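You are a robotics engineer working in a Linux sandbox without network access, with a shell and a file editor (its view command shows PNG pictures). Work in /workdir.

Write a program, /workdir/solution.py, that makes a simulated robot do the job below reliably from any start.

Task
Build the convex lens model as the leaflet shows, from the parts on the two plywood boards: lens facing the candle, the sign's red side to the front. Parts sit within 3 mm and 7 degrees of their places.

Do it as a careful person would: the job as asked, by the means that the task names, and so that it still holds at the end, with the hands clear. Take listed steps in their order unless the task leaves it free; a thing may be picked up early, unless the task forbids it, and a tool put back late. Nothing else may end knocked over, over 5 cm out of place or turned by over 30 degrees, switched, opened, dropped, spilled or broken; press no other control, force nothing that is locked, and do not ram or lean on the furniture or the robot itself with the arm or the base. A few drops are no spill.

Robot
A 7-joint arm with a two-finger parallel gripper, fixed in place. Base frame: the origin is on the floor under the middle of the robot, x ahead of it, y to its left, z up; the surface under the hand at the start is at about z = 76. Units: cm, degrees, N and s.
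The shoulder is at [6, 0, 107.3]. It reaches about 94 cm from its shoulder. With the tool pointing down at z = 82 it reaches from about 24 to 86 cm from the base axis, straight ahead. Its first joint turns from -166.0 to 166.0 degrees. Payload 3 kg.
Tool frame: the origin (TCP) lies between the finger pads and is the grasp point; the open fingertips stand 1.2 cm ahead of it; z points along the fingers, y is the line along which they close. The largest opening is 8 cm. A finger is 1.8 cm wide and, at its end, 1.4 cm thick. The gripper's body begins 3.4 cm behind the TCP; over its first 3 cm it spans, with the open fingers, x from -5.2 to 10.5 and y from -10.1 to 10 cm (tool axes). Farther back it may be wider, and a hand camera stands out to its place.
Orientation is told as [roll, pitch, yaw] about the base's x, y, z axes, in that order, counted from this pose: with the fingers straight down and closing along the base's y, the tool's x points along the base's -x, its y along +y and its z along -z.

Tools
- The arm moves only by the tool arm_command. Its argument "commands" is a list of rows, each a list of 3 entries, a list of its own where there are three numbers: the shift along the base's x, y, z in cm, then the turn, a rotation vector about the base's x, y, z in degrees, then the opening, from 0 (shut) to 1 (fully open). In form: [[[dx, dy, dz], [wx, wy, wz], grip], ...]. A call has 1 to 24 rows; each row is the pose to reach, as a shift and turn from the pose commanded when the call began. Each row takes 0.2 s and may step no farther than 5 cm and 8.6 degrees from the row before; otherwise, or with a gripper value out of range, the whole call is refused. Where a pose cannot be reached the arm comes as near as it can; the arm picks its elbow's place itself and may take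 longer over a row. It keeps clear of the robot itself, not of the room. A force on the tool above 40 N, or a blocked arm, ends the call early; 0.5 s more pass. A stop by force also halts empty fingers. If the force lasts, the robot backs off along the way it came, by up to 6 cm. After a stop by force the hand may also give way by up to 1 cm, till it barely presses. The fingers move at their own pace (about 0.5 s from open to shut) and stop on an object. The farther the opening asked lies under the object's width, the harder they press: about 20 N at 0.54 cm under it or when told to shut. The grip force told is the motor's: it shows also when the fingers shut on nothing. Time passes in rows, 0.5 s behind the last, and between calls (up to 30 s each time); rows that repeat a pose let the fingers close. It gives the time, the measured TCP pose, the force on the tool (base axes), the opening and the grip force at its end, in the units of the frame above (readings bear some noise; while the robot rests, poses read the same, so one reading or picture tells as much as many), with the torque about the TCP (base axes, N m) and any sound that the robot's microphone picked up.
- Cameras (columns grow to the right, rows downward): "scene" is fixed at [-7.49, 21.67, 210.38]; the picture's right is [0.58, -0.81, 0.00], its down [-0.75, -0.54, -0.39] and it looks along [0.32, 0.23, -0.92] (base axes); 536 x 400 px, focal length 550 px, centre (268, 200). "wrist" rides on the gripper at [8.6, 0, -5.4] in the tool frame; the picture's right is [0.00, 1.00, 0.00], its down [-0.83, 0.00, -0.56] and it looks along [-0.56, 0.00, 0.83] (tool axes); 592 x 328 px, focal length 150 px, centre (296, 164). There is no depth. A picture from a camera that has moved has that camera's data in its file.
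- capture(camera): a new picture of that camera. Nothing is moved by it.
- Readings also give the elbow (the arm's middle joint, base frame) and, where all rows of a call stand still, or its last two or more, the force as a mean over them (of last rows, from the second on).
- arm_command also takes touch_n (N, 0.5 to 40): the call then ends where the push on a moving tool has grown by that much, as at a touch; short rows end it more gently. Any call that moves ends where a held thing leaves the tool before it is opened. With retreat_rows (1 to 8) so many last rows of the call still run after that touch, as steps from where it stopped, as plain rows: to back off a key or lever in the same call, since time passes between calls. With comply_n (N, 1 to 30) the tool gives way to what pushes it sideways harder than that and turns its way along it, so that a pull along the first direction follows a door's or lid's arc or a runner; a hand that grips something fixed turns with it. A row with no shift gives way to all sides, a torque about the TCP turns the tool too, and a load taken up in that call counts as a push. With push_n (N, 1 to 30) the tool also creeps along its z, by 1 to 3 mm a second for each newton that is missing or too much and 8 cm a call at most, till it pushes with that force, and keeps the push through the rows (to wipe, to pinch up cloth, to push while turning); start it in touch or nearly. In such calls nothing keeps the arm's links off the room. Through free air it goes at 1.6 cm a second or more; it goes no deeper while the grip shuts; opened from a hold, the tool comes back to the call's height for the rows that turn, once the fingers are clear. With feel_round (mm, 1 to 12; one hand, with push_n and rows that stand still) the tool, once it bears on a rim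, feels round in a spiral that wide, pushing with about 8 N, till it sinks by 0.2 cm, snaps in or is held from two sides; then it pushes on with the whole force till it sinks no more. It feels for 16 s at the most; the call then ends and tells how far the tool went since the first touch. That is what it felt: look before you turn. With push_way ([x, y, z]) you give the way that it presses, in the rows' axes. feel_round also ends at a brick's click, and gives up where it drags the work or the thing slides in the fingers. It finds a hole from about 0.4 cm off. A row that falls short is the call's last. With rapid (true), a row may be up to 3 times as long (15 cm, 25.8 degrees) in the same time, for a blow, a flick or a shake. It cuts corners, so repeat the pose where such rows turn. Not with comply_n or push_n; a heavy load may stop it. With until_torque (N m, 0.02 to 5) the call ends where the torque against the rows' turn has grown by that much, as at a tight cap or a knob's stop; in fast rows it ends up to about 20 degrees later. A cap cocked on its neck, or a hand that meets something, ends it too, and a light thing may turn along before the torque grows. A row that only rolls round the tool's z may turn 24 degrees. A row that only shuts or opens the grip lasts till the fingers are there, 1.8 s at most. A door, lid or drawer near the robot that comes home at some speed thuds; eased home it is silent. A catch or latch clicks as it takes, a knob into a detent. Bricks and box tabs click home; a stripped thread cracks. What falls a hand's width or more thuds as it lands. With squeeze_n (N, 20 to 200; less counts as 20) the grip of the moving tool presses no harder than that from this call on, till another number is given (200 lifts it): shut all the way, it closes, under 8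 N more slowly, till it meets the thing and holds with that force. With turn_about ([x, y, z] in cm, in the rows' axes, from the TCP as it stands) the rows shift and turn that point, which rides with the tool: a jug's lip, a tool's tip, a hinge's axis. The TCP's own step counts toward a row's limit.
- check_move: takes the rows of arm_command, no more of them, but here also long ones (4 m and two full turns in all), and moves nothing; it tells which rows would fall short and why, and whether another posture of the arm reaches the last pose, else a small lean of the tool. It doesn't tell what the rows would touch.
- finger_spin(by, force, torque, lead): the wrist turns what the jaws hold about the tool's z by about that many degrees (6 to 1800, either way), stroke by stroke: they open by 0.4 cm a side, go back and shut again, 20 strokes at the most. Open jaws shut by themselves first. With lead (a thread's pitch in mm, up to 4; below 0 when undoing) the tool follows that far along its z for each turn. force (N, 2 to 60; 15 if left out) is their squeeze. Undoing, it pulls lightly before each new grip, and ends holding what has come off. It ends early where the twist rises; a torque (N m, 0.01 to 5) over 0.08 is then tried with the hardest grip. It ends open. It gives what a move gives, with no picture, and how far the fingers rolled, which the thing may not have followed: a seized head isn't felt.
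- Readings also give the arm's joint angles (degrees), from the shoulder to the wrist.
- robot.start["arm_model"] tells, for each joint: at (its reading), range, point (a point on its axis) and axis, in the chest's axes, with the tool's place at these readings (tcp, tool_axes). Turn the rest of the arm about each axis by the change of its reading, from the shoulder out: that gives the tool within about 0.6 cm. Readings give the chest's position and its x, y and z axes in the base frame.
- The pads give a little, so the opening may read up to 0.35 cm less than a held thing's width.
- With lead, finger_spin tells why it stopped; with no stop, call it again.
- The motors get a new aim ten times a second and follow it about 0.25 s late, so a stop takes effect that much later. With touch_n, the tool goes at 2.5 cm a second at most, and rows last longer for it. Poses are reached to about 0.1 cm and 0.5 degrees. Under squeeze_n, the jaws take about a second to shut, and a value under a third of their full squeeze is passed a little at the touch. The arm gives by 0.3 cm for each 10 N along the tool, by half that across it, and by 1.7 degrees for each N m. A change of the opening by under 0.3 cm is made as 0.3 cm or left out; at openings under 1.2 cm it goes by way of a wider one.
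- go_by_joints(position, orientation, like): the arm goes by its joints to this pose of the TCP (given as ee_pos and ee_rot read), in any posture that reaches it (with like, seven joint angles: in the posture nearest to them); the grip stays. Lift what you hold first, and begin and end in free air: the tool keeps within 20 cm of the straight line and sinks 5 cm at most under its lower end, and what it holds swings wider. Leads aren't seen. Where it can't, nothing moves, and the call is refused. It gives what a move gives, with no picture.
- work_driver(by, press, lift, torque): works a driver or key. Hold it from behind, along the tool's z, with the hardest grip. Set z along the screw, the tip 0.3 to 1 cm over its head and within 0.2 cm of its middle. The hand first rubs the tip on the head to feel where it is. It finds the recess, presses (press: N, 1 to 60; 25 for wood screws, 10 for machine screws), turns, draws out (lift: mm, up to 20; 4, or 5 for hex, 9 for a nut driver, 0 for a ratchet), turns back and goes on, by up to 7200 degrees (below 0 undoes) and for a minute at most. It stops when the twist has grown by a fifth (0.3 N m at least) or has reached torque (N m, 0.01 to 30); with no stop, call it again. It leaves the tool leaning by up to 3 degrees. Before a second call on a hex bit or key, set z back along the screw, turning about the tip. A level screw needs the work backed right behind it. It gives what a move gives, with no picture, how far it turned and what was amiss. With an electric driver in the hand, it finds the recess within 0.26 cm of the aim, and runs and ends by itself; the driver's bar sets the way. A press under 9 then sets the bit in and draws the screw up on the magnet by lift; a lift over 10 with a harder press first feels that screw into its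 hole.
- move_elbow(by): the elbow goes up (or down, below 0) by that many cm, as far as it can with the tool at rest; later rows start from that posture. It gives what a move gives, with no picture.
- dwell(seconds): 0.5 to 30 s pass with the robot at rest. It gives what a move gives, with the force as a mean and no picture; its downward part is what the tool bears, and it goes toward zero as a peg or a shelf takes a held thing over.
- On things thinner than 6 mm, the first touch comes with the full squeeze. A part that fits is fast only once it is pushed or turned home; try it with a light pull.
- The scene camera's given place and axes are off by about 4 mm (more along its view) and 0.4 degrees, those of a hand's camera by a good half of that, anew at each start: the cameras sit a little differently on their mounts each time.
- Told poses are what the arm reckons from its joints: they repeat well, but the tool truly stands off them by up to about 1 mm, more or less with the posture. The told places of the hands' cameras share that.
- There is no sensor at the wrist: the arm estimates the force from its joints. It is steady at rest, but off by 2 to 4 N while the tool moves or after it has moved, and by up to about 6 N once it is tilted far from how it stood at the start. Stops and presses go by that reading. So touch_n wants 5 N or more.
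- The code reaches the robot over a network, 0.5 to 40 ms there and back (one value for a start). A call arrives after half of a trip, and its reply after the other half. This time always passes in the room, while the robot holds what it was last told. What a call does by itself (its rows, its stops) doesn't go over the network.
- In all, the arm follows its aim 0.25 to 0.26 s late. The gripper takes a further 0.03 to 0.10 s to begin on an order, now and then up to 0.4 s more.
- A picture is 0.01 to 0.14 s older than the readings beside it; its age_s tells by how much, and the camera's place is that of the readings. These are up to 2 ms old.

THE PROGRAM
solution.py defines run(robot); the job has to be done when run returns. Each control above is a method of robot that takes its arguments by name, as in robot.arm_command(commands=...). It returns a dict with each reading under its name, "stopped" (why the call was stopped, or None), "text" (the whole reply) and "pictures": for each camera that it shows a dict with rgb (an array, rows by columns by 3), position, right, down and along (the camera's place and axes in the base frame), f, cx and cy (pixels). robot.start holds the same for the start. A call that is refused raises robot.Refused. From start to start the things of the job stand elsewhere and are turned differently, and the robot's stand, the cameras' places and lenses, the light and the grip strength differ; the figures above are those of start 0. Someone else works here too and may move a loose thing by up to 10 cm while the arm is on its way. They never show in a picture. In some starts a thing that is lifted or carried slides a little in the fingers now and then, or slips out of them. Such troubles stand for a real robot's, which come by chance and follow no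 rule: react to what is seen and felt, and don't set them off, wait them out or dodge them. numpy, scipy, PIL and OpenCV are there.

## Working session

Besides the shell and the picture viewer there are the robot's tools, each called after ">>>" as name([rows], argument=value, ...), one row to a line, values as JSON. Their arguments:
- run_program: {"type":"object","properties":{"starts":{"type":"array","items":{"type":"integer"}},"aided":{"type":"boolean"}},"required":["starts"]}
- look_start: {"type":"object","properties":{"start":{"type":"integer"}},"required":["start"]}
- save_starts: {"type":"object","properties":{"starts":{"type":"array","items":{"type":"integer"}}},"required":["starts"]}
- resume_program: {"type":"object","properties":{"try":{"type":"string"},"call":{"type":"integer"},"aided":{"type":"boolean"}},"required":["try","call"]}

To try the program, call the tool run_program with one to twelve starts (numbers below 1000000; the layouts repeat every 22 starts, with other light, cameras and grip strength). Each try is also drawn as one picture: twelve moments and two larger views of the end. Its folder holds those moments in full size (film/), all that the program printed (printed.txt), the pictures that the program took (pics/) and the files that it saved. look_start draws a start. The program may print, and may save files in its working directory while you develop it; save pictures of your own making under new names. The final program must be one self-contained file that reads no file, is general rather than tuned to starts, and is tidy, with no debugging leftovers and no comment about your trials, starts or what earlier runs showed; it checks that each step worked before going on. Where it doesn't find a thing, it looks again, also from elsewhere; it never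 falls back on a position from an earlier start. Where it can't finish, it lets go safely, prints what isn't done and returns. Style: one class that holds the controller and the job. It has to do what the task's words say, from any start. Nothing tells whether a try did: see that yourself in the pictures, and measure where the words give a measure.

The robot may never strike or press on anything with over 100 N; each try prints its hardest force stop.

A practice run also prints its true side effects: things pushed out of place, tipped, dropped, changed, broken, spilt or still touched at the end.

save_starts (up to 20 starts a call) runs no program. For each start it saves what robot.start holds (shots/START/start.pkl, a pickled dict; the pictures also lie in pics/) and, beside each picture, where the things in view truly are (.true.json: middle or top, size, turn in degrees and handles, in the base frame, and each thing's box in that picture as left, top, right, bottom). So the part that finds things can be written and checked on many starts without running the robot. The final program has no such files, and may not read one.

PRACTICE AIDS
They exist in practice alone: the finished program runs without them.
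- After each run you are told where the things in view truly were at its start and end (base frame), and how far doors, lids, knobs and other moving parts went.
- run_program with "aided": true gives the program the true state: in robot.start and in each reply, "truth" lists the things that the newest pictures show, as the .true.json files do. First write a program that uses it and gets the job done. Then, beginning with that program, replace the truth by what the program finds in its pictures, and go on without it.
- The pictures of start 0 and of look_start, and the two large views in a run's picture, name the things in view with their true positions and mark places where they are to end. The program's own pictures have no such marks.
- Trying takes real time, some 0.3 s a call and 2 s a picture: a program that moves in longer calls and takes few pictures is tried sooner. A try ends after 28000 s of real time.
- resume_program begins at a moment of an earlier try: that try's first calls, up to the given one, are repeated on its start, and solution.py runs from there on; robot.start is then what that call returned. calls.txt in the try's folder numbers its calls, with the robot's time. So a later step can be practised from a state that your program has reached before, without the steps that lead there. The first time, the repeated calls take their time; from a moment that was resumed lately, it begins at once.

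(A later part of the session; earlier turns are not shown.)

```bash
cd /workdir && cat src/a_math.py src/b_const.py src/b_shapes.py
```

```text
"""Builds the convex lens model: finds the parts with the hand camera, then sets them in the leaflet's order.

Poses are 4 x 4 matrices, often stacked; lengths are in cm and angles in degrees.
"""
from itertools import product
from types import SimpleNamespace

import cv2
import numpy as np
from scipy.spatial.transform import Rotation

X, Y, Z = np.eye(3)
CUBE = np.array(list(product((-1, 1), repeat=3)))


def unit(v):
    return v / (np.linalg.norm(v, axis=-1, keepdims=True) + 1e-12)


def dot(a, b):
    return (a * b).sum(-1)


def frame(axes=np.eye(3), origin=np.zeros(3)):
    axes, origin = np.asarray(axes, float), np.asarray(origin, float)
    pose = np.zeros(np.broadcast_shapes(axes.shape[:-2], origin.shape[:-1]) + (4, 4))
    pose[..., :3, :3], pose[..., :3, 3], pose[..., 3, 3] = axes, origin, 1
    return pose


def shift(x, y=None, z=None):
    return frame(origin=x if y is None else np.stack(np.broadcast_arrays(x, y, z), -1))


def turn(axis, angle=1.0):
    vector = np.asarray(angle, float)[..., None] * axis
    axes = Rotation.from_rotvec(vector.reshape(-1, 3), degrees=True).as_matrix()
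    return frame(axes.reshape(vector.shape + (3,)))


def invert(pose):
    axes = np.swapaxes(pose[..., :3, :3], -1, -2)
    return frame(axes, -(axes @ pose[..., :3, 3:])[..., 0])


def carry(pose, points):
    return np.asarray(points) @ np.swapaxes(pose[..., :3, :3], -1, -2) + pose[..., None, :3, 3]


def chain(*stacks):
    """Every product of one pose from each stack."""
    poses = np.eye(4)[None]
    for stack in stacks:
        poses = (poses[:, None] @ np.reshape(stack, (-1, 4, 4))).reshape(-1, 4, 4)
    return poses


def turn_between(a, b):
    """The rotation vector, in the outer frame's axes, that takes pose a to pose b."""
    return Rotation.from_matrix(b[..., :3, :3] @ np.swapaxes(a[..., :3, :3], -1, -2)).as_rotvec(degrees=True)


def angle_between(a, b):
    return np.degrees(np.arccos(np.clip(dot(unit(a), unit(b)), -1, 1)))


def heading(pose):
    return np.degrees(np.arctan2(pose[..., 1, 0], pose[..., 0, 0]))


def box(xs, ys, zs, pose=np.eye(4)):
    """A box is its pose, with its half sizes in the bottom row."""
    spans = np.array([xs, ys, zs], float)
    solid = pose @ shift(spans.mean(1))
    solid[3, :3] = np.abs(spans[:, 1] - spans[:, 0]) / 2
    return solid


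def prism(radius, zs):
    """An eight-sided prism round a circle, as four boxes."""
    return [box((-radius, radius), (-.42 * radius, .42 * radius), zs, turn(Z, a)) for a in (0, 45, 90, 135)]


def carry_boxes(pose, boxes):
    moved = pose[..., None, :, :] @ frame(boxes[..., :3, :3], boxes[..., :3, 3])
    moved[..., 3, :3] = boxes[..., 3, :3]
    return moved


def box_gaps(movers, fixed, limit):
    """The gap, up to limit, between each of the movers and the nearest fixed box; overlaps are negative."""
    a = movers.reshape(-1, 4, 4)
    gaps, radius = np.full(len(a), float(limit)), np.linalg.norm(a[:, 3, :3], axis=1)
    one, two = [1, 2, 0], [2, 0, 1]
    for b in fixed:
        t, hb = (a[:, :3, 3] - b[:3, 3]) @ b[:3, :3], b[3, :3]
        near = np.flatnonzero(np.linalg.norm(np.maximum(np.abs(t) - hb, 0), axis=1) < radius + limit)
        if not len(near):
            continue
        t, ha, r = t[near], a[near, 3, :3], b[:3, :3].T @ a[near, :3, :3]
        q = np.abs(r)
        faces = np.maximum(np.abs(t) - hb - dot(q, ha[:, None]),
                           np.abs((t[:, :, None] * r).sum(1)) - ha - hb @ q).max(1)
        span = (hb[one, None] * q[:, two] + hb[two, None] * q[:, one]
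                + ha[:, None, one] * q[:, :, two] + ha[:, None, two] * q[:, :, one])
        apart = np.abs(t[:, two, None] * r[:, one] - t[:, one, None] * r[:, two]) - span
        crossed = np.where(q < .995, apart / np.sqrt(np.maximum(1 - q * q, 1e-3)), -np.inf).max((1, 2))
        gaps[near] = np.minimum(gaps[near], np.maximum(faces, crossed))
    return gaps.reshape(movers.shape[:-2])


def hidden(eye, points, boxes, slack=.25):
    """Whether one of the boxes stands between the eye and each point."""
    blocked = np.zeros(points.shape[:-1], bool)
    sight = np.linalg.norm(points - eye, axis=-1)
    for b in boxes:
        start, ray = (eye - b[:3, 3]) @ b[:3, :3], (points - eye) @ b[:3, :3] + 1e-9
        low, high = (-b[3, :3] - start) / ray, (b[3, :3] - start) / ray
        enter, leave = np.minimum(low, high).max(-1), np.maximum(low, high).min(-1)
        blocked |= (enter < leave) & (leave > 0) & (enter < 1 - slack / sight)
    return blocked


# The hand, in the tool's frame, and the wrist
DOWN = turn(Y, 180)
MAX_OPENING, FINGERTIP = 8.0, 1.2
HAND_LENGTH, WRIST_OFFSET, FOREARM_CRANK = 20.7, 8.8, 12.1
FINGER_MARGIN, BODY_MARGIN = .1, .25
FINGERS = np.array([box((-half, half), (side * near, side * far), zs) for side in (-1, 1) for half, near, far, zs in
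                    [(.9, 0, 1.45, (-.6, 1.2)), (1.0, .6, 2.1, (-1.5, -.6)), (1.05, 1.0, 2.65, (-3.4, -1.5))]])
HAND = np.array([box((-2.2, 2.2), (-10.2, 10.2), (-5.2, -3.4)), box((-3.1, 3.1), (-10.4, 10.4), (-10.3, -5.2)),
                 box((-5.2, -2.5), (-1.9, 1.9), (-10, -4.7)), box((3, 8.2), (-1, 1), (-10, -6.6)),
                 box((-1.3, 1.3), (-1.4, 1.4), (-1.3, 1.3), shift(8.9, 0, -6.35) @ turn(Y, -34)),
                 box((-8.8, 4.6), (-4.6, 4.6), (-16, -10.3))])
WRIST = np.array([box((-4.8, 13.3), (-5.5, 5.5), (-7.5, 5.5))])
FOREARM = np.array([box((-28, 5.2), (-12, 12), (-5.5, 5.5))])
HEADROOM = 10.0
STANDOFF = 4.0
SPARE_OPENING = 1.2


# What a camera can see of a thing is a list of marks: spots of one colour and bits of edge.
DARK, WOOD, CARD, GREEN, YELLOW, RED, WHITE, CORNER, OUTLINE, DARK_INSIDE, BRIGHT_INSIDE = range(11)
POINT, TANGENT, FACE, NEXT_FACE, KIND, SIZE = slice(0, 3), slice(3, 6), slice(6, 9), slice(9, 12), 12, 13


def marks(point, tangent, face, next_face, kind, size):
    vectors = np.hstack(np.broadcast_arrays(np.reshape(point, (-1, 3)), tangent, face, next_face))
    return np.column_stack([vectors, np.full(len(vectors), kind), np.full(len(vectors), size)])


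def carry_marks(pose, rows):
    turned = (rows[:, :12].reshape(-1, 4, 3) @ pose[:3, :3].T).reshape(-1, 12)
    turned[:, POINT] += pose[:3, 3]
    return np.column_stack([turned, rows[:, 12:]])


def edges(rows):
    return rows[rows[:, KIND] > WHITE]


def spaced(low, high, step):
    count = max(round(abs(high - low) / step), 1)
    return low + (high - low) * (np.arange(count) + .5) / count, abs(high - low) / count


def stroke(a, b, face, next_face, kind, step):
    way = np.subtract(b, a)
    along, size = spaced(0, np.linalg.norm(way), step)
    return marks(a + along[:, None] * unit(way), unit(way), face, next_face, kind, size)


def paint(xs, ys, z, colour, step):
    (x, dx), (y, dy) = spaced(*xs, step), spaced(*ys, step)
    return marks(list(product(x, y, [z])), X, Z, Z, colour, dx * dy)


def patch(xs, ys, z, colour, step):
    """A rectangle that is darker or brighter than the face round it."""
    corners = [(xs[0], ys[0], z), (xs[1], ys[0], z), (xs[1], ys[1], z), (xs[0], ys[1], z)]
    kind = DARK_INSIDE if colour == DARK else BRIGHT_INSIDE
    return np.vstack([stroke(corners[i - 1], corners[i], Z, Z, kind, step) for i in range(4)]
                     + [paint(xs, ys, z, colour, 2 * step)])


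def cuboid(half, colour, step, bevel=0.0):
    rows = []
    for i in range(3):
        axes, (a, b, c) = np.roll(np.eye(3), i, 0), np.roll(half, -i)
        u, v, w = axes.T
        for side in (-1, 1):
            rows.append(carry_marks(frame(axes * side), paint((-a, a), (-b, b), c, colour, 1.6 * step)))
            for other in (-1, 1):
                corner = side * (a - bevel) * u + other * (b - bevel) * v
                rows.append(stroke(corner - (c - bevel) * w, corner + (c - bevel) * w, side * u, other * v, CORNER, step))
    return np.vstack(rows)


def revolve(rows, count):
    return np.vstack([carry_marks(pose, rows) for pose in turn(Z, np.arange(count) * 360 / count)])


def ring(radius, z, face, next_face, kind, step):
    count = int(np.clip(2 * np.pi * radius / step, 12, 48))
    return revolve(marks((radius, 0, z), Y, face, next_face, kind, 2 * np.pi * radius / count), count)


def disc(radii, z, face, colour, step):
    places, width = spaced(*radii, 1.6 * step)
    rows = np.vstack([ring(r, z, face, face, colour, 1.6 * step) for r in places])
    rows[:, SIZE] *= width
    return rows


def wall(radii, zs, colour, step):
    """The side of a cylinder or cone: its colour, and the lines along it that may form its outline."""
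    a, b = np.array([radii[0], 0, zs[0]]), np.array([radii[1], 0, zs[1]])
    face = unit(np.cross(Y, b - a))
    left, right = turn(Z, [-7.5, 7.5])[:, :3, :3] @ face
    spots = stroke(a, b, face, face, colour, 2 * step)
    spots[:, SIZE] *= np.pi * sum(radii) / 16
    return np.vstack([revolve(stroke(a, b, left, right, OUTLINE, step), 24), revolve(spots, 16)])


def drum(radii, zs, colour, step):
    side = unit(np.array([zs[1] - zs[0], 0, radii[0] - radii[1]]))
    return np.vstack([wall(radii, zs, colour, step), ring(radii[0], zs[0], -Z, side, CORNER, step),
                      ring(radii[1], zs[1], Z, side, CORNER, step)])


def recolour(rows, face, colour):
    rows[(rows[:, KIND] <= WHITE) & (rows[:, FACE] @ face > .9), KIND] = colour
    return rows


def without(rows, xs, ys, zs):
    spans = np.array([xs, ys, zs])
    return rows[((rows[:, POINT] < spans[:, 0]) | (rows[:, POINT] > spans[:, 1])).any(1)]


def shape(rows, boxes, corners=None, twins=np.eye(4), stances=np.eye(4)):
    """Twins are the turns that leave a thing looking the same; stances are the ways it can rest."""
    boxes = np.array(boxes)
    if corners is None:
        corners = carry(boxes[0], CUBE * boxes[0][3, :3])
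    return SimpleNamespace(marks=np.vstack(rows), boxes=boxes, corners=corners, twins=chain(twins),
                           stances=chain(stances), size=np.ptp(corners, axis=0).max())


def rims(*circles):
    return carry(turn(Z, np.arange(0, 360, 22.5)), [(r, 0, z) for r, z in circles]).reshape(-1, 3)


def slab(half):
    return box(*((-h, h) for h in half))


def make_shapes():
    """Each thing in its own frame. The base and the boards have theirs in the middle of their tops."""
    every = np.arange(0, 360, 15.)
    flip = turn(Z, [0, 180])
    shapes = {}

    plate = carry_marks(shift(0, 0, -1.2), cuboid((18.5, 6.25, 1.2), DARK, 1.0))
    boss = np.vstack([drum((2.9, 2.72), (0, 1.15), CARD, .5), disc((0, 2.72), 1.15, Z, CARD, .5)])
    shapes["base"] = shape(
        [without(plate, (-3.5, 2.5), (-3, 3), (-1, 1)), carry_marks(shift(-.52, 0, 0), boss),
         patch((-16.26, -13.74), (2.14, 4.66), 0, DARK, .25), patch((-16.26, -13.74), (-4.66, -2.14), 0, DARK, .25),
         patch((2, 11.2), (-5.2, -4.8), 0, DARK, .4), carry_marks(shift(14, 0, 0), ring(1.68, 0, Z, Z, DARK_INSIDE, .3)),
         patch((-13.05, -4.5), (-.09, .09), 0, WHITE, .5), patch((3.45, 11.83), (-.09, .09), 0, WHITE, .5),
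         patch((-.61, -.43), (3.8, 5.84), 0, WHITE, .3), patch((-.61, -.43), (-5.84, -3.8), 0, WHITE, .3)],
        [box((-18.5, 18.5), (-6.25, 6.25), (-2.4, 0))] + list(carry_boxes(shift(-.52, 0, 0), np.array(prism(2.9, (0, 1.15))))))

    bar = without(cuboid((1.2, 1.2, 1.6), CARD, .25, .04), (-.25, .25), (-2, 2), (0, 2))
    notch = without(patch((-.205, .205), (0, 1.6), 1.2, DARK, .25), (-.2, .2), (1.59, 2), (0, 2))
    shapes["block"] = shape(
        [bar, without(without(patch((-.205, .205), (-1.2, 1.2), 1.6, DARK, .25), (-1, 1), (1.19, 2), (0, 2)),
                      (-1, 1), (-2, -1.19), (0, 2))] + [carry_marks(t @ turn(X, 90), notch) for t in flip],
        [slab((1.2, 1.2, 1.6))], twins=flip,
        stances=[np.eye(4), turn(X, 90), turn(Y, 90), turn(X, 180)])

    shapes["screen"] = shape([cuboid((5.5, .15, 5.75), WHITE, .5)], [slab((5.5, .15, 5.75))],
                             twins=chain(flip, turn(Y, [0, 180])), stances=[np.eye(4), turn(X, 90)])
    shapes["sign"] = shape([recolour(cuboid((4.5, .15, 2.5), CARD, .4), -Y, RED)], [slab((4.5, .15, 2.5))],
                           stances=turn(X, [0, 90, -90]))

    slope = np.array([.993, 0, .116])
    slit = patch((-2.15, 2.15), (-.34, .34), 7.05, DARK, .2)
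    slit[slit[:, KIND] == DARK, SIZE] *= 6
    shapes["cup"] = shape(
        [wall((3.32, 2.5), (.5, 7.6), WHITE, .6), ring(3.48, .12, -Z, slope, CORNER, .5), ring(2.5, 7.6, Z, slope, CORNER, .35),
         without(disc((0, 2.4), 7.05, Z, WHITE, .5), (-3, 3), (-.5, .5), (0, 9)),
         slit],
        prism(3.5, (0, 1)) + prism(3.25, (1, 3.3)) + prism(3.0, (3.3, 5.5)) + prism(2.75, (5.5, 7.6)),
        rims((3.5, 0), (2.5, 7.6)), flip, [np.eye(4), *chain(turn(Y, 97), turn(Z, [0, 45, 90, 135]))])

    shapes["lens"] = shape([ring(2.5, 0, Z, -Z, CORNER, .35)], prism(2.5, (-.4, .4)), rims((2.5, 0), (.1, .4), (.1, -.4)),
                           chain(turn(Z, every), turn(X, [0, 180])), [turn(Y, 90), np.eye(4)])

    shapes["cap"] = shape(
        [drum((1.6, 1.6), (-.9, .9), GREEN, .25), disc((0, 1.6), -.9, -Z, GREEN, .3), disc((.85, 1.4), .9, Z, WHITE, .25),
         ring(1.43, .9, Z, Z, BRIGHT_INSIDE, .25), ring(.82, .9, Z, Z, DARK_INSIDE, .25)],
        prism(1.6, (-.9, .9)), rims((1.6, -.9), (1.6, .9)), turn(Z, every), turn(Y, [0, 90, 180]))

    shapes["candle"] = shape(
        [drum((.65, .65), (-3.6, 3.05), YELLOW, .3), drum((.65, .22), (3.05, 3.6), YELLOW, .3)],
        prism(.65, (-3.6, 3.6)) + [box((-.1, .1), (-.1, .1), (3.6, 4.4))], rims((.65, -3.6), (.65, 3.05)), turn(Z, every),
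        turn(Y, [0, 90]))

    board = carry_marks(shift(0, 0, -.8), cuboid((9.5, 9, .8), WOOD, 1.0))
    solid = [box((-9.5, 9.5), (-9, 9), (-1.6, 0))]
    for name, rows in (("screen board", [board]), ("lens board", [board, patch((-4.4, -3.6), (-6.33, -2.27), 0, DARK, .3)])):
        for part, seat in STORED.items():
            if seat.support == name:
                standing = without(carry_marks(seat.place, shapes[part].marks), (-20, 20), (-20, 20), (-5, 0))
                standing[:, SIZE] *= np.where(standing[:, KIND] == YELLOW, 5, 1)
                rows.append(standing[standing[:, KIND] != WHITE])
        shapes[name] = shape(rows, solid)

    sheet = turn(X, 60)
    print_ = [without(paint((-21, 21), (0, 29.7), 0, WHITE, 3), (0, 20), (0, 9), (-1, 1)),
              patch((1, 19.2), (1.4, 7.6), 0, DARK, .7), stroke((-21, 0, 0), (-21, 29.7, 0), Z, -Z, CORNER, 1.5),
              stroke((21, 0, 0), (21, 29.7, 0), Z, -Z, CORNER, 1.5), stroke((-21, 29.7, 0), (21, 29.7, 0), Z, -Z, CORNER, 1.5)]
    print_ += [stroke((-20, v, 0), (20, v, 0), Z, Z, CORNER, 2) for v in (.7, 9.4, 18.2, 26.9)]
    print_ += [stroke((u, 9.4, 0), (u, 26.9, 0), Z, Z, CORNER, 2) for u in (-10.1, 0, 10.1)]
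    shapes["leaflet"] = shape([carry_marks(sheet, np.vstack(print_))],
                              [box((-15, 15), (-1.8, 20), (-2.3, 0)), box((-21.5, 21.5), (-.5, 30.5), (-3, .5), sheet)])
    return shapes


def make_seat(support, place, depth=1.2, fall=0.0):
    """A slot or hole: what it belongs to, a part's pose in it, how deep the part is put in and how far it then falls."""
    return SimpleNamespace(support=support, place=place, depth=depth, fall=fall)


def fan(most):
    return np.arange(-most, most + 1, 10)


def make_grips(name, *families):
    """Tool poses in a part's frame, with their costs. A family has its sides, its slants and the depths of its grips."""
    poses, costs, rows, closings = [], [], [], []
    for sides, slants, depths in families:
        sides = chain(sides)
        for side, depth in product(sides, depths):
            poses.append(side @ turn(Y, slants) @ shift(0, 0, depth) @ DOWN)
            costs.append(np.abs(slants) / 120 + (np.abs(side - sides[0])[:3, 3].sum() + depth - depths[0]) / 7)
            rows.append(np.full(len(slants), len(rows)))
        closings.extend(chain(SHAPES[name].twins, sides, turn(Z, [0, 180]))[:, :3, 1])
    poses = np.concatenate(poses)
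    room = box_gaps(carry_boxes(poses, HAND), SHAPES[name].boxes, 1).min(-1)
    return SimpleNamespace(poses=poses, costs=np.where(room > .3, np.concatenate(costs), np.inf),
                           rows=np.concatenate(rows), closings=np.unique(np.round(closings, 6) + 0, axis=0))


FIXTURES = ["base", "screen board", "lens board", "leaflet"]
SUPPORTS = ["screen board", "lens board", "base"]
# The parts in the leaflet's order, those that lie about freely, and those that stand in other parts
PARTS = ["first block", "second block", "screen", "cup", "lens", "cap", "candle", "sign"]
LOOSE = ["first block", "second block", "cup", "cap"]
PLATES = ["screen", "sign"]
HOLDERS = {"screen": ["first block", "second block"], "lens": ["cup"], "candle": ["cap"]}
# Where parts are kept on their boards, where they go on the base, and where they can be left to be gripped anew
STORED = {"screen": make_seat("screen board", shift(0, 6, 4.55)),
          "sign": make_seat("screen board", shift(0, .5, 1.3)),
          "lens": make_seat("lens board", shift(-4, -4.3, 1.3) @ turn(Y, 90)),
          "candle": make_seat("lens board", shift(5, -5, 2.4))}
TARGETS = {"first block": make_seat("base", shift(-15, 3.4, .7), .9),
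           "second block": make_seat("base", shift(-15, -3.4, .7), .9),
           "screen": make_seat("base", shift(-15, 0, 6.4) @ turn(Z, 90), 1.6),
           "cup": make_seat("base", shift(-.52, 0, 0) @ turn(Z, 90), 1.15),
           "lens": make_seat("base", shift(-.52, 0, 8.3) @ turn(Y, 90), 1.3),
           "cap": make_seat("base", shift(14, 0, .3), .6),
           "candle": make_seat("base", shift(14, 0, 3.3), 1.5),
           "sign": make_seat("base", shift(6.6, -5, 1.4), 1.1)}
SPARE_SEATS = {name: [seat] for name, seat in STORED.items()}
SPARE_SEATS["lens"] = [make_seat("lens board", STORED["lens"].place, .8, .4)]
SPARE_SEATS["sign"] = [make_seat("screen board", shift(0, 6, height) @ flip @ turn(Y, tip))
                       for height, tip in ((1.3, 0), (3.3, 90), (3.3, -90)) for flip in turn(Z, [0, 180])]
# Flat spots where a part can be set down
SPOTS = {"base": [(-8.5, -3), (-8.5, 3), (7, 2.5), (7, -1.5)], "screen board": [(-5.5, -5.5), (0, -5.5), (5.5, -5.5)],
         "lens board": [(-5, 4), (0, 3), (5, 4), (.5, -4)]}

SHAPES = make_shapes()
# The second families of the sign and the lens pinch them by their edges, for when they lie flat.
GRIPS = {"block": make_grips("block", ([np.eye(4), turn(Z, 90), turn(X, 90)], fan(180), (.85, 1.1, 1.3))),
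         "screen": make_grips("screen", (shift([0, -2.3, 2.3, -4.5, 4.5], 0, [[3], [3.8], [4.6], [5.2]]), fan(60), [0])),
         "sign": make_grips("sign", (chain(shift([0, -1.5, 1.5, -3, 3], 0, [[.4], [.9], [1.4], [1.9]]), turn(Z, [0, 180])),
                                     fan(50), [0]),
                            (chain(turn(X, [90, -90]), shift([0, -2, 2], 0, 1.46)), [-40, -30, 30, 40], [0])),
         "cup": make_grips("cup", (shift(0, 0, 7) @ turn(Z, np.arange(0, 180, 15)), fan(90), [0])),
         "lens": make_grips("lens", (turn(X, 90), [0], (.8, 1.1)), (shift(0, 0, 1.21), [-40, -30, 30, 40], [0])),
         "cap": make_grips("cap", (np.eye(4), fan(130), (.6, 1.1, 1.35))),
         "candle": make_grips("candle", (shift(0, 0, 1.5), fan(60), (0, .7, 1.15)))}
```

```bash
cd /workdir && cat src/b_views.py src/c_arm.py src/d_look.py
```

```text
# Each colour's range of hue, chroma and lightness, from the logarithms of white-balanced channels
COLOUR_RANGES = np.array([[(-999, 999), (-1, .2), (-9, -.8)], [(11, 42), (.12, .45), (-1.3, 9)],
                          [(24, 55), (.2, .8), (-1.5, 9)], [(-85, -15), (.25, 9), (-9, 9)],
                          [(0, 19), (.38, 9), (-1.2, 9)], [(62, 115), (.4, 9), (-9, 9)],
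                          [(-999, 999), (-1, .16), (-.75, 9)]], np.float32)
COLOUR_SOFTNESS = np.array([3, .05, .15], np.float32)
DIRECTIONS = 8
# How much it tells to find a mark of each kind where it is expected
WORTH = np.array([1, .7, .5, 1, 1, 1, .1, 1, 1, 1.6, 1.3])
SHARE = np.array([1, 1, 1, 1, 1, 1, 1, 2, 4, 1, 1])


def colour_maps(rgb):
    """For each colour, a map that runs from -1 where the picture clearly hasn't it to 1 where it has."""
    level = np.log(cv2.GaussianBlur(rgb, (0, 0), .7) + 8)
    sample = level[::3, ::3].reshape(-1, 3)
    sample = sample[sample.mean(1) >= np.median(sample.mean(1))]
    tints, cast = sample - sample.mean(1, keepdims=True), np.zeros(3, np.float32)
    for reach in (.25, .12, .08, .05):
        near = np.linalg.norm(tints - cast, axis=1) < reach
        cast = np.median(tints[near], 0) if near.any() else cast
    level -= cast + np.median(sample.mean(1))
    red, yellow = level[..., 0] - level[..., 1], level[..., 1] - level[..., 2]
    values = np.stack([np.degrees(np.arctan2(red, yellow)), np.hypot(red, yellow), level.mean(-1)], -1)
    return np.stack([np.clip((np.minimum(values - span[:, 0], span[:, 1] - values) / COLOUR_SOFTNESS).min(-1), -1, 1)
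                     for span in COLOUR_RANGES])


def compress(rgb):
    """Levels in which edges in the shade count as much as edges in the light."""
    return 60 * np.log(np.maximum(rgb, 0) + 40)


def edge_maps(image):
    """For each direction, a map of the distance to the nearest edge that runs that way; and the least clear slope."""
    smooth = cv2.GaussianBlur(image, (0, 0), .8)
    dx, dy = cv2.Sobel(smooth, -1, 1, 0) / 8, cv2.Sobel(smooth, -1, 0, 1) / 8
    across = np.arctan2(2 * dot(dx, dy), dot(dx, dx) - dot(dy, dy)) / 2
    slope = np.sqrt(((dx * np.cos(across)[..., None] + dy * np.sin(across)[..., None]) ** 2).mean(-1))
    least = max(3 * float(np.median(slope)), 1.6)
    lines = cv2.Canny(*((40 * slope * f(across)).astype(np.int16) for f in (np.cos, np.sin)),
                      40 * least, 60 * least, L2gradient=True) > 0
    maps = []
    for angle in np.arange(DIRECTIONS) * np.pi / DIRECTIONS:
        fitting = lines & (np.abs(np.sin(across - angle)) > np.cos(np.radians(24)))
        maps.append(cv2.distanceTransform((~fitting).astype(np.uint8), cv2.DIST_L2, 3))
    return np.stack(maps), least


def make_view(shot, hand=None):
    """A picture, made ready for fitting. A hand camera's picture comes with boxes round the hand."""
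    rgb = np.asarray(shot["rgb"], np.float32)
    distances, least = edge_maps(compress(rgb))
    return SimpleNamespace(told=frame(np.stack([shot["right"], shot["down"], shot["along"]], -1), shot["position"]),
                           focal=shot["f"], centre=np.array([shot["cx"], shot["cy"]], float), image=rgb,
                           colours=colour_maps(rgb), distances=distances, least=least, hand=hand)


def project(view, points):
    """The pixels of points that are given in the camera's frame."""
    return view.centre + view.focal * points[..., :2] / np.maximum(points[..., 2:], .1)


def depth_map(view, boxes):
    """How far ahead the nearest box is, for every second pixel. The boxes are given in the camera's frame."""
    height, width = view.image.shape[:2]
    pixels = np.stack(np.meshgrid(np.arange(1, width + 1, 2), np.arange(1, height + 1, 2)), -1)
    rays = np.dstack([(pixels - view.centre) / view.focal, np.ones(pixels.shape[:2])]).astype(np.float32)
    depth = np.full(rays.shape[:2], 1e3, np.float32)
    for b in boxes:
        corners = carry(b, CUBE * b[3, :3])
        if corners[:, 2].max() < .5:
            continue
        part = np.s_[:, :]
        if corners[:, 2].min() > .5:
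            spots = np.clip(project(view, corners) / 2, 0, width).astype(int)
            part = np.s_[spots[:, 1].min():spots[:, 1].max() + 1, spots[:, 0].min():spots[:, 0].max() + 1]
        start, ways = -b[:3, 3] @ b[:3, :3], rays[part] @ b[:3, :3] + 1e-9
        low, high = (-b[3, :3] - start) / ways, (b[3, :3] - start) / ways
        enter, leave = np.minimum(low, high).max(-1), np.maximum(low, high).min(-1)
        depth[part] = np.where((enter < leave) & (enter > 0), np.minimum(depth[part], enter), depth[part])
    return depth


def in_sight(view, depth, poses, rows):
    """The marks that a camera sees of a thing at each of these poses, which are given in the camera's frame."""
    eyes = invert(poses)[:, :3, 3]
    span = np.linalg.norm(eyes, axis=1, keepdims=True)
    front, next_front = ((eyes @ rows[:, face].T - dot(rows[:, POINT], rows[:, face])) / span for face in (FACE, NEXT_FACE))
    flat = rows[:, KIND] > OUTLINE
    which, mark = np.nonzero(np.where(rows[:, KIND] == OUTLINE, front * next_front < 0,
                                      np.maximum(front, next_front) > np.where(flat, .15, 0)))
    axes = poses[which, :3, :3]
    points = np.einsum("nij,nj->ni", axes, rows[mark, POINT]) + poses[which, :3, 3]
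    pixels = project(view, points)
    inside = (points[:, 2] > 1.5) & (pixels > 3).all(1) & (pixels < np.array(view.image.shape[1::-1]) - 3).all(1)
    cells = np.where(inside[:, None], pixels / 2, 0).astype(int)
    seen = inside & (points[:, 2] * .985 - .2 < depth[cells[:, 1], cells[:, 0]])
    points, which, mark = points[seen], which[seen], mark[seen]
    tangents = np.einsum("nij,nj->ni", axes[seen], rows[mark, TANGENT])
    along = tangents[:, :2] - points[:, :2] * tangents[:, 2:] / points[:, 2:]
    return SimpleNamespace(which=which, mark=mark, points=points, pixels=pixels[seen], along=along,
                           facing=front[which, mark])


def evidence(view, depth, poses, rows, slack):
    """How much the picture speaks for each pose, and how much it could at best."""
    s = in_sight(view, depth, poses, rows)
    kind, (u, v) = rows[s.mark, KIND].astype(int), s.pixels.astype(int).T
    spot = kind <= WHITE
    direction = np.round(np.arctan2(s.along[:, 1], s.along[:, 0]) / np.pi * DIRECTIONS).astype(int) % DIRECTIONS
    miss = view.distances[direction, v, u] / (1.3 + slack * view.focal / s.points[:, 2])
    votes = np.where(spot, view.colours[np.minimum(kind, WHITE), v, u], np.maximum(1 - .8 * miss ** 2, -.6))
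    spots, lines = (max(rows[part, SIZE].sum(), 1e-6) for part in (rows[:, KIND] <= WHITE, rows[:, KIND] > WHITE))
    weights = rows[s.mark, SIZE] * np.where(spot, 3 * s.facing / spots,
                                            2 * np.minimum(np.linalg.norm(s.along, axis=1), 1) / lines)
    worth = WORTH[kind]
    votes = np.where(spot, np.minimum(votes * np.maximum(worth, 1), worth), votes * worth)
    return np.array([np.bincount(s.which, weights * w, len(poses)) for w in (votes, worth)])


def edge_errors(view, depth, pose, rows, reach):
    """For each edge mark: how many pixels it lies off the picture's edge, and how that changes as the thing moves."""
    rows = edges(rows)
    s = in_sight(view, depth, pose[None], rows)
    if not len(s.mark):
        return np.zeros(0), np.zeros((0, 6)), np.zeros(0)
    along = unit(s.along)
    across = along[:, ::-1] * (1, -1)
    reach = np.minimum(1.5 + reach * view.focal / s.points[:, 2], 12)
    steps = np.arange(-14, 14.1, .25)
    profile = 0
    for side in (-.8, 0, .8):
        at = (s.pixels[:, None] + steps[:, None] * across[:, None] + side * along[:, None] - .5).astype(np.float32)
        profile = profile + cv2.remap(view.image, at[..., 0], at[..., 1], cv2.INTER_CUBIC) / 3
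    levels, steps = np.stack([profile, compress(profile)]), steps[4:-4]
    change, kind = (levels[:, :, 6:] - levels[:, :, :-6]) / 1.5, rows[s.mark, KIND, None]
    slope, clarity = np.where(kind > OUTLINE, change.mean(-1) * np.where(kind == BRIGHT_INSIDE, 1, -1),
                              np.sqrt((change ** 2).mean(-1)))
    before, here, after, clarity = slope[:, :-2], slope[:, 1:-1], slope[:, 2:], clarity[:, 1:-1]
    appeal = ((here >= before) & (here > after) & (clarity > view.least) & (np.abs(steps) < reach[:, None])) * (
        np.sqrt(np.abs(clarity)) * np.exp(-(steps / reach[:, None]) ** 2))
    pick = np.arange(len(appeal)), appeal.argmax(1)
    offset = steps[pick[1]] + .125 * (before[pick] - after[pick]) / (before[pick] - 2 * here[pick] + after[pick] - 1e-9)
    pull = np.column_stack([across, -dot(across, s.points[:, :2]) / s.points[:, 2]]) * view.focal / s.points[:, 2:]
    length = rows[s.mark, SIZE] * np.linalg.norm(s.along, axis=1) * view.focal / s.points[:, 2]
    weights = (appeal[pick] > 0) * np.clip(clarity[pick] / (4 * view.least), 0, 1) * np.minimum(length / 4, 1)
    scale = reach / 4
    return (np.where(weights > 0, offset, 0), np.hstack([pull, np.radians(np.cross(s.points, pull))]),
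            weights / (scale ** 2 + np.where(weights > 0, offset, 0) ** 2))


class LensModelBuilder:
    """The controller and the job."""

    def __init__(self, robot):
        self.robot = robot
        self.reading = robot.start
        self.aim = self.tool()
        self.opening = MAX_OPENING
        joints = np.array(robot.start["arm_model"]["point"]) + robot.start["chest position"]
        self.shoulder = joints[1]
        self.upper_arm = np.linalg.norm(joints[3] - joints[1])
        self.forearm = np.linalg.norm(joints[4] - joints[3])
        self.mount = invert(self.tool()) @ self.camera_pose(robot.start["pictures"]["wrist"])
        self.mount_error = np.eye(4)
        self.table = 76.0
        self.headroom = HEADROOM
        self.things = {}
        for name in FIXTURES + PARTS:
            kind = name if name in SHAPES else "block"
            self.things[name] = SimpleNamespace(name=name, kind=kind, shape=SHAPES[kind], pose=None,
                                                seat=None, done=False, failures=0)
        self.base = self.things["base"]
        self.held = None
        self.in_hand = self.gripped = self.destination = None
        self.checked = False
        self.random = np.random.default_rng(0)

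    # ------------------------------------------------------------------ the arm and the room it moves in

    def tool(self):
        axes = Rotation.from_euler("xyz", self.reading["ee_rot"], degrees=True).as_matrix()
        return frame(axes, self.reading["ee_pos"]) @ DOWN

    def wrist(self, places, pointing):
        """With the elbow up: the wrist's place, the forearm's axis and the way from the wrist to the last joint."""
        last = places - HAND_LENGTH * pointing
        axis = unit((last - self.shoulder) * (1, 1, 0)) + .3 * Z
        for _ in range(8):
            offset = unit(axis - dot(axis, pointing)[..., None] * pointing)
            arm = last - WRIST_OFFSET * offset - self.shoulder
            reach = np.linalg.norm(arm, axis=-1)
            corner = (reach ** 2 + self.forearm ** 2 - self.upper_arm ** 2) / (2 * reach * self.forearm)
            pitch = np.arcsin(arm[..., 2] / reach) - np.arccos(np.clip(corner, -1, 1)) - np.radians(FOREARM_CRANK)
            axis = unit(arm * (1, 1, 0)) * np.cos(pitch)[..., None] + np.sin(pitch)[..., None] * Z
        return arm + self.shoulder, axis, offset

    def posture(self, poses):
        """How the arm stands at these tool poses, and the strain of it: infinite where it shouldn't go."""
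        pointing = poses[..., :3, 2]
        place, axis, offset = self.wrist(poses[..., :3, 3], pointing)
        reach = np.linalg.norm(place - self.shoulder, axis=-1)
        bend = angle_between(axis, pointing)
        twist = np.degrees(np.arctan2(dot(offset, poses[..., :3, 1]), -dot(offset, poses[..., :3, 0])))
        twist = (twist + 225) % 360 - 225
        hinge = np.cross(pointing, offset)
        roll = angle_between(hinge, np.cross(axis, Z))
        strain = (np.maximum(reach - 68.5, 0) / 2.5 + np.maximum(22 - bend, 0) / 12
                  + np.maximum(np.abs(twist + 45) - 120, 0) / 30 + np.maximum(roll - 60, 0) / 40)
        fine = (reach < 71.2) & (reach > 28) & (bend > 9) & (np.abs(twist + 45) < 148) & (roll < 100)
        return SimpleNamespace(strain=np.where(fine, strain, np.inf), twist=twist,
                               link=frame(np.stack([offset, hinge, pointing], -1), place),
                               forearm=frame(np.stack([axis, hinge, np.cross(axis, hinge)], -1), place))

    @staticmethod
    def hand_boxes(opening):
        """The fingers' boxes, then the hand's, in the tool's frame."""
        boxes = np.tile(np.concatenate([FINGERS, HAND]), np.shape(opening) + (1, 1, 1))
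        boxes[..., :len(FINGERS), 1, 3] += np.sign(FINGERS[:, 1, 3]) * np.asarray(opening)[..., None] / 2
        return boxes

    def obstacles(self, without=()):
        """Boxes round all that is known to stand on the table, and the table."""
        boxes = [box((-200, 200), (-200, 200), (self.table - 20, self.table + self.headroom))[None]]
        for thing in self.things.values():
            if thing.pose is not None and thing is not self.held and all(thing is not t for t in without):
                boxes.append(carry_boxes(thing.pose, thing.shape.boxes))
        return np.concatenate(boxes)

    def clearance(self, poses, opening, obstacles, limit=2.0):
        """The least gap between the obstacles and the fingers, hand and wrist, less each one's margin."""
        arm = self.posture(poses)
        hand = self.hand_boxes(opening)
        boxes = np.concatenate([carry_boxes(poses, hand), carry_boxes(arm.link, WRIST),
                                carry_boxes(arm.forearm, FOREARM)], -3)
        margins = np.where(np.arange(boxes.shape[-3]) < len(FINGERS), FINGER_MARGIN, BODY_MARGIN)
        return np.minimum((box_gaps(boxes, obstacles, limit + BODY_MARGIN) - margins).min(-1), limit)

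    @staticmethod
    def line(a, b, step=1.0, degrees=4.0):
        """Poses from a (left out) to b, the TCP going straight."""
        way, vector = b[:3, 3] - a[:3, 3], turn_between(a, b)
        count = int(max(np.linalg.norm(way) / step, np.linalg.norm(vector) / degrees)) + 1
        s = np.arange(1, count + 1) / count
        return frame(turn(vector, s)[:, :3, :3] @ a[:3, :3], a[:3, 3] + s[:, None] * way)

    def sweep(self, a, b):
        """Poses from a (left out) to b, going round the shoulder, with the last joint turning evenly."""
        ends = np.stack([a, b])
        arms = ends[:, :3, 3] - self.shoulder
        bearings = np.degrees(np.arctan2(arms[:, 1], arms[:, 0]))
        local = turn(Z, -bearings) @ shift(-self.shoulder) @ ends
        twists = self.posture(ends).twist
        count = int(max(np.linalg.norm(arms[1] - arms[0]) / 1.2, np.ptp(twists) / 3.5, np.ptp(bearings) / 2,
                        angle_between(a[:3, 2], b[:3, 2]) / 3.5)) + 1
        s = np.arange(1, count + 1) / count
        mixed = (shift(self.shoulder) @ turn(Z, np.interp(s, (0, 1), bearings))
                 @ (local[0] + s[:, None, None] * (local[1] - local[0])))
        places, pointing = mixed[:, :3, 3], unit(mixed[:, :3, 2])
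        offset = self.wrist(places, pointing)[2]
        axes = np.stack([-offset, np.cross(offset, pointing), pointing], -1)
        return frame(axes, places) @ turn(Z, np.interp(s, (0, 1), twists))

    def route(self, start, goal):
        """A clear way between two tool poses: direct, else over the top, drawn in toward the robot if need be."""
        obstacles = self.obstacles()

        def room(poses):
            gaps = self.clearance(poses, self.opening, obstacles)
            if self.held is not None:
                load = carry_boxes(shift(0, 0, [[0], [-SAG]]) @ poses @ self.in_hand, self.held.shape.boxes)
                gaps = np.minimum(gaps, box_gaps(load, obstacles, 2.0).min((0, -1)))
            return gaps

        def raised(pose, height, inward, upright):
            back = unit((self.shoulder - pose[:3, 3]) * (1, 1, 0))
            lean = np.cross(pose[:3, 2], -Z)
            axes = turn(unit(lean), upright * angle_between(pose[:3, 2], -Z)) @ pose
            return frame(axes[:3, :3], pose[:3, 3] + inward * back + max(height - pose[2, 3], 0) * Z)

        ends = np.stack([start, goal])
        at_ends, best = room(ends), (-np.inf, None)
        top = ends[:, 2, 3].max()
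        heights = [top, top + 3] + [h for h in self.table + np.array([13, 18, 24, 32]) if h > top + 4]
        for way in [None] + sorted(product(heights, (0, 4, 9, 18), (0, 1)), key=lambda w: w[0] + w[1] + 6 * w[2]):
            if way is None:
                path = self.sweep(start, goal)
            else:
                a, b = raised(start, *way), raised(goal, *way)
                path = np.concatenate([self.line(start, a), self.sweep(a, b), self.line(b, goal)])
            gone = (np.linalg.norm(path[:, None, :3, 3] - ends[:, :3, 3], axis=-1)
                    + .15 * np.linalg.norm([turn_between(end, path) for end in ends], axis=-1).T)
            if np.isinf(self.posture(path).strain[gone[:, 0] > 4]).any():
                continue
            spare = (room(path) - np.minimum((at_ends - .1 + .15 * gone).min(1), 1.2)).min()
            if spare >= 0:
                return path
            best = max(best, (spare, path), key=lambda b: b[0])
        return best[1] if best[0] > -.5 else None

    def command(self, path, hold=0, **options):
        """Sends poses to the arm, in as many calls as it takes. Tells why it stopped early, if it did."""
        path = np.concatenate([path] + [path[-1:]] * hold)
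        opening = self.opening if self.held is None else CUP_OPENING * (self.held.kind == "cup")
        grip = float(min(opening / MAX_OPENING, 1))
        for first in range(0, len(path), 24):
            poses = path[first:first + 24]
            rows = [[way.tolist(), vector.tolist(), grip]
                    for way, vector in zip(poses[:, :3, 3] - self.aim[:3, 3], turn_between(self.aim, poses))]
            self.reading = self.robot.arm_command(commands=rows, **options)
            trouble = self.reading["stopped"] or ("out of reach" if "out of reach" in self.reading["text"] else None)
            self.aim = self.tool() if trouble else poses[-1]
            if trouble:
                return trouble
        return None

    def follow(self, path):
        """Moves through free air along a finely sampled path."""
        rows, last = [], self.aim
        for here, beyond in zip(path, path[1:]):
            if (np.linalg.norm(beyond[:3, 3] - last[:3, 3]) > 3.5 or np.linalg.norm(turn_between(last, beyond)) > 8
                    or angle_between(here[:3, 3] - last[:3, 3], beyond[:3, 3] - here[:3, 3]) > 30):
                rows.extend(self.line(last, here, 4.5, 8.3))
                last = here
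        rows.extend(self.line(last, path[-1], 4.5, 8.3))
        trouble = self.command(np.array(rows), hold=3)
        if trouble:
            raise RuntimeError(f"the arm stopped on its way: {trouble}")
        # The arm's own aim isn't told; the readings scatter round it.
        now = self.tool()
        self.aim = frame((turn(turn_between(self.aim, now), .2) @ self.aim)[:3, :3],
                         .8 * self.aim[:3, 3] + .2 * now[:3, 3])

    def travel(self, goal):
        path = self.route(self.aim, goal)
        if path is None:
            raise RuntimeError("no clear way was found")
        self.follow(path)
        if abs(self.reading["joint angles"][2]) > 22:
            self.reading = self.robot.move_elbow(by=12)

    def creep(self, goal, step=.4, force=10):
        """Moves straight and slowly. Tells why it stopped early, if it did."""
        return self.command(self.line(self.aim, goal, step, 2), hold=2, touch_n=force)

    def settle(self, goal):
        """Creeps to a pose and corrects what the arm falls short of it."""
        aim = goal
        for _ in range(3):
            if self.creep(aim):
                return
            miss = goal[:3, 3] - self.tool()[:3, 3]
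            if np.linalg.norm(miss[:2]) < .035:
                return
            aim = shift(.8 * miss) @ aim

    def draw_back(self):
        self.creep(self.aim @ shift(0, 0, -STANDOFF))

    @staticmethod
    def camera_pose(shot):
        return frame(np.stack([shot["right"], shot["down"], shot["along"]], -1), shot["position"])

    # ------------------------------------------------------------------ looking

    def viewpoint(self, target, distance, wanted=None, avoid=(), subject=None):
        """A clear, reachable tool pose that shows the target, from the wanted side or from none seen before."""
        out = unit((target - self.shoulder) * (1, 1, 0))
        turns = chain(turn(np.cross(out, Z), [0, 15, 30]), turn(Z, np.arange(0, 360, 15.)),
                      turn(Y, [-20, 0, 15, 30]), DOWN)
        spots = np.array(list(product((-.55, 0, .55), (-.55, -.25, 0), (1,))))
        poses = np.repeat(turns, len(spots), 0)
        spots = np.tile(spots, (len(turns), 1))
        sides = -unit((poses[:, :3, :3] @ self.mount[:3, :3] @ spots[..., None])[..., 0])
        poses[:, :3, 3] = target + distance * sides - poses[:, :3, :3] @ self.mount[:3, 3]
        arm = self.posture(poses)
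        cost = (arm.strain + .4 * np.abs(spots[:, 0]) + .4 * np.abs(spots[:, 1] + .25)
                + angle_between(poses[:, :3, 2], -Z) / 60 + np.abs(arm.twist - self.posture(self.aim).twist) / 300)
        if wanted is not None:
            cost += angle_between(sides, wanted) / 15
        else:
            cost += np.abs(angle_between(sides, Z) - 33) / 20
        for side in avoid:
            cost += np.maximum(55 - angle_between(sides, side), 0) / 15
        order = np.argsort(cost)[:min(np.isfinite(cost).sum(), 900)]
        order = order[self.clearance(poses[order], self.opening, self.obstacles()) > 1.0]
        around = target + np.array([(0, 0, 0), (1, 0, 0), (-1, 0, 0), (0, 1, 0), (0, -1, 0)])
        eyes = (target + distance * sides[order])[:, None]
        screened = hidden(eyes, around + 0 * eyes, self.obstacles([subject])[1:], 1.0).mean(-1)
        for i in order[np.argsort(cost[order] + 5 * screened)[:12]]:
            if self.route(self.aim, poses[i]) is not None:
                return poses[i]
        return None

    def view(self, shot):
        return make_view(shot, carry_boxes(self.tool(), self.hand_boxes(self.reading["width"])[:8]))

    def look(self):
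        return self.view(self.robot.capture(camera="wrist")["pictures"]["wrist"])

    def look_at(self, target, distance, wanted=None, earlier=(), subject=None):
        """Takes a picture of a place: from the wanted side, else from another side than the earlier ones."""
        avoid = [view.told[:3, 3] - target for view in earlier]
        for farther in (1, 1.25, 1.6, 2.2):
            pose = self.viewpoint(target, distance * farther, wanted, avoid, subject)
            if pose is not None:
                self.travel(pose)
                break
        return self.look()

    def look_down(self, place, bearing):
        """Takes a picture from high above a place, or as near to that as the arm gets."""
        for share in (1, .85, .7, .55):
            spot = self.shoulder + share * (place - self.shoulder)
            pose = shift(spot[0], spot[1], self.table + OVERVIEW_HEIGHT) @ turn(Z, bearing) @ DOWN
            if np.isfinite(self.posture(pose).strain):
                self.travel(pose)
                break
        return self.look()
```

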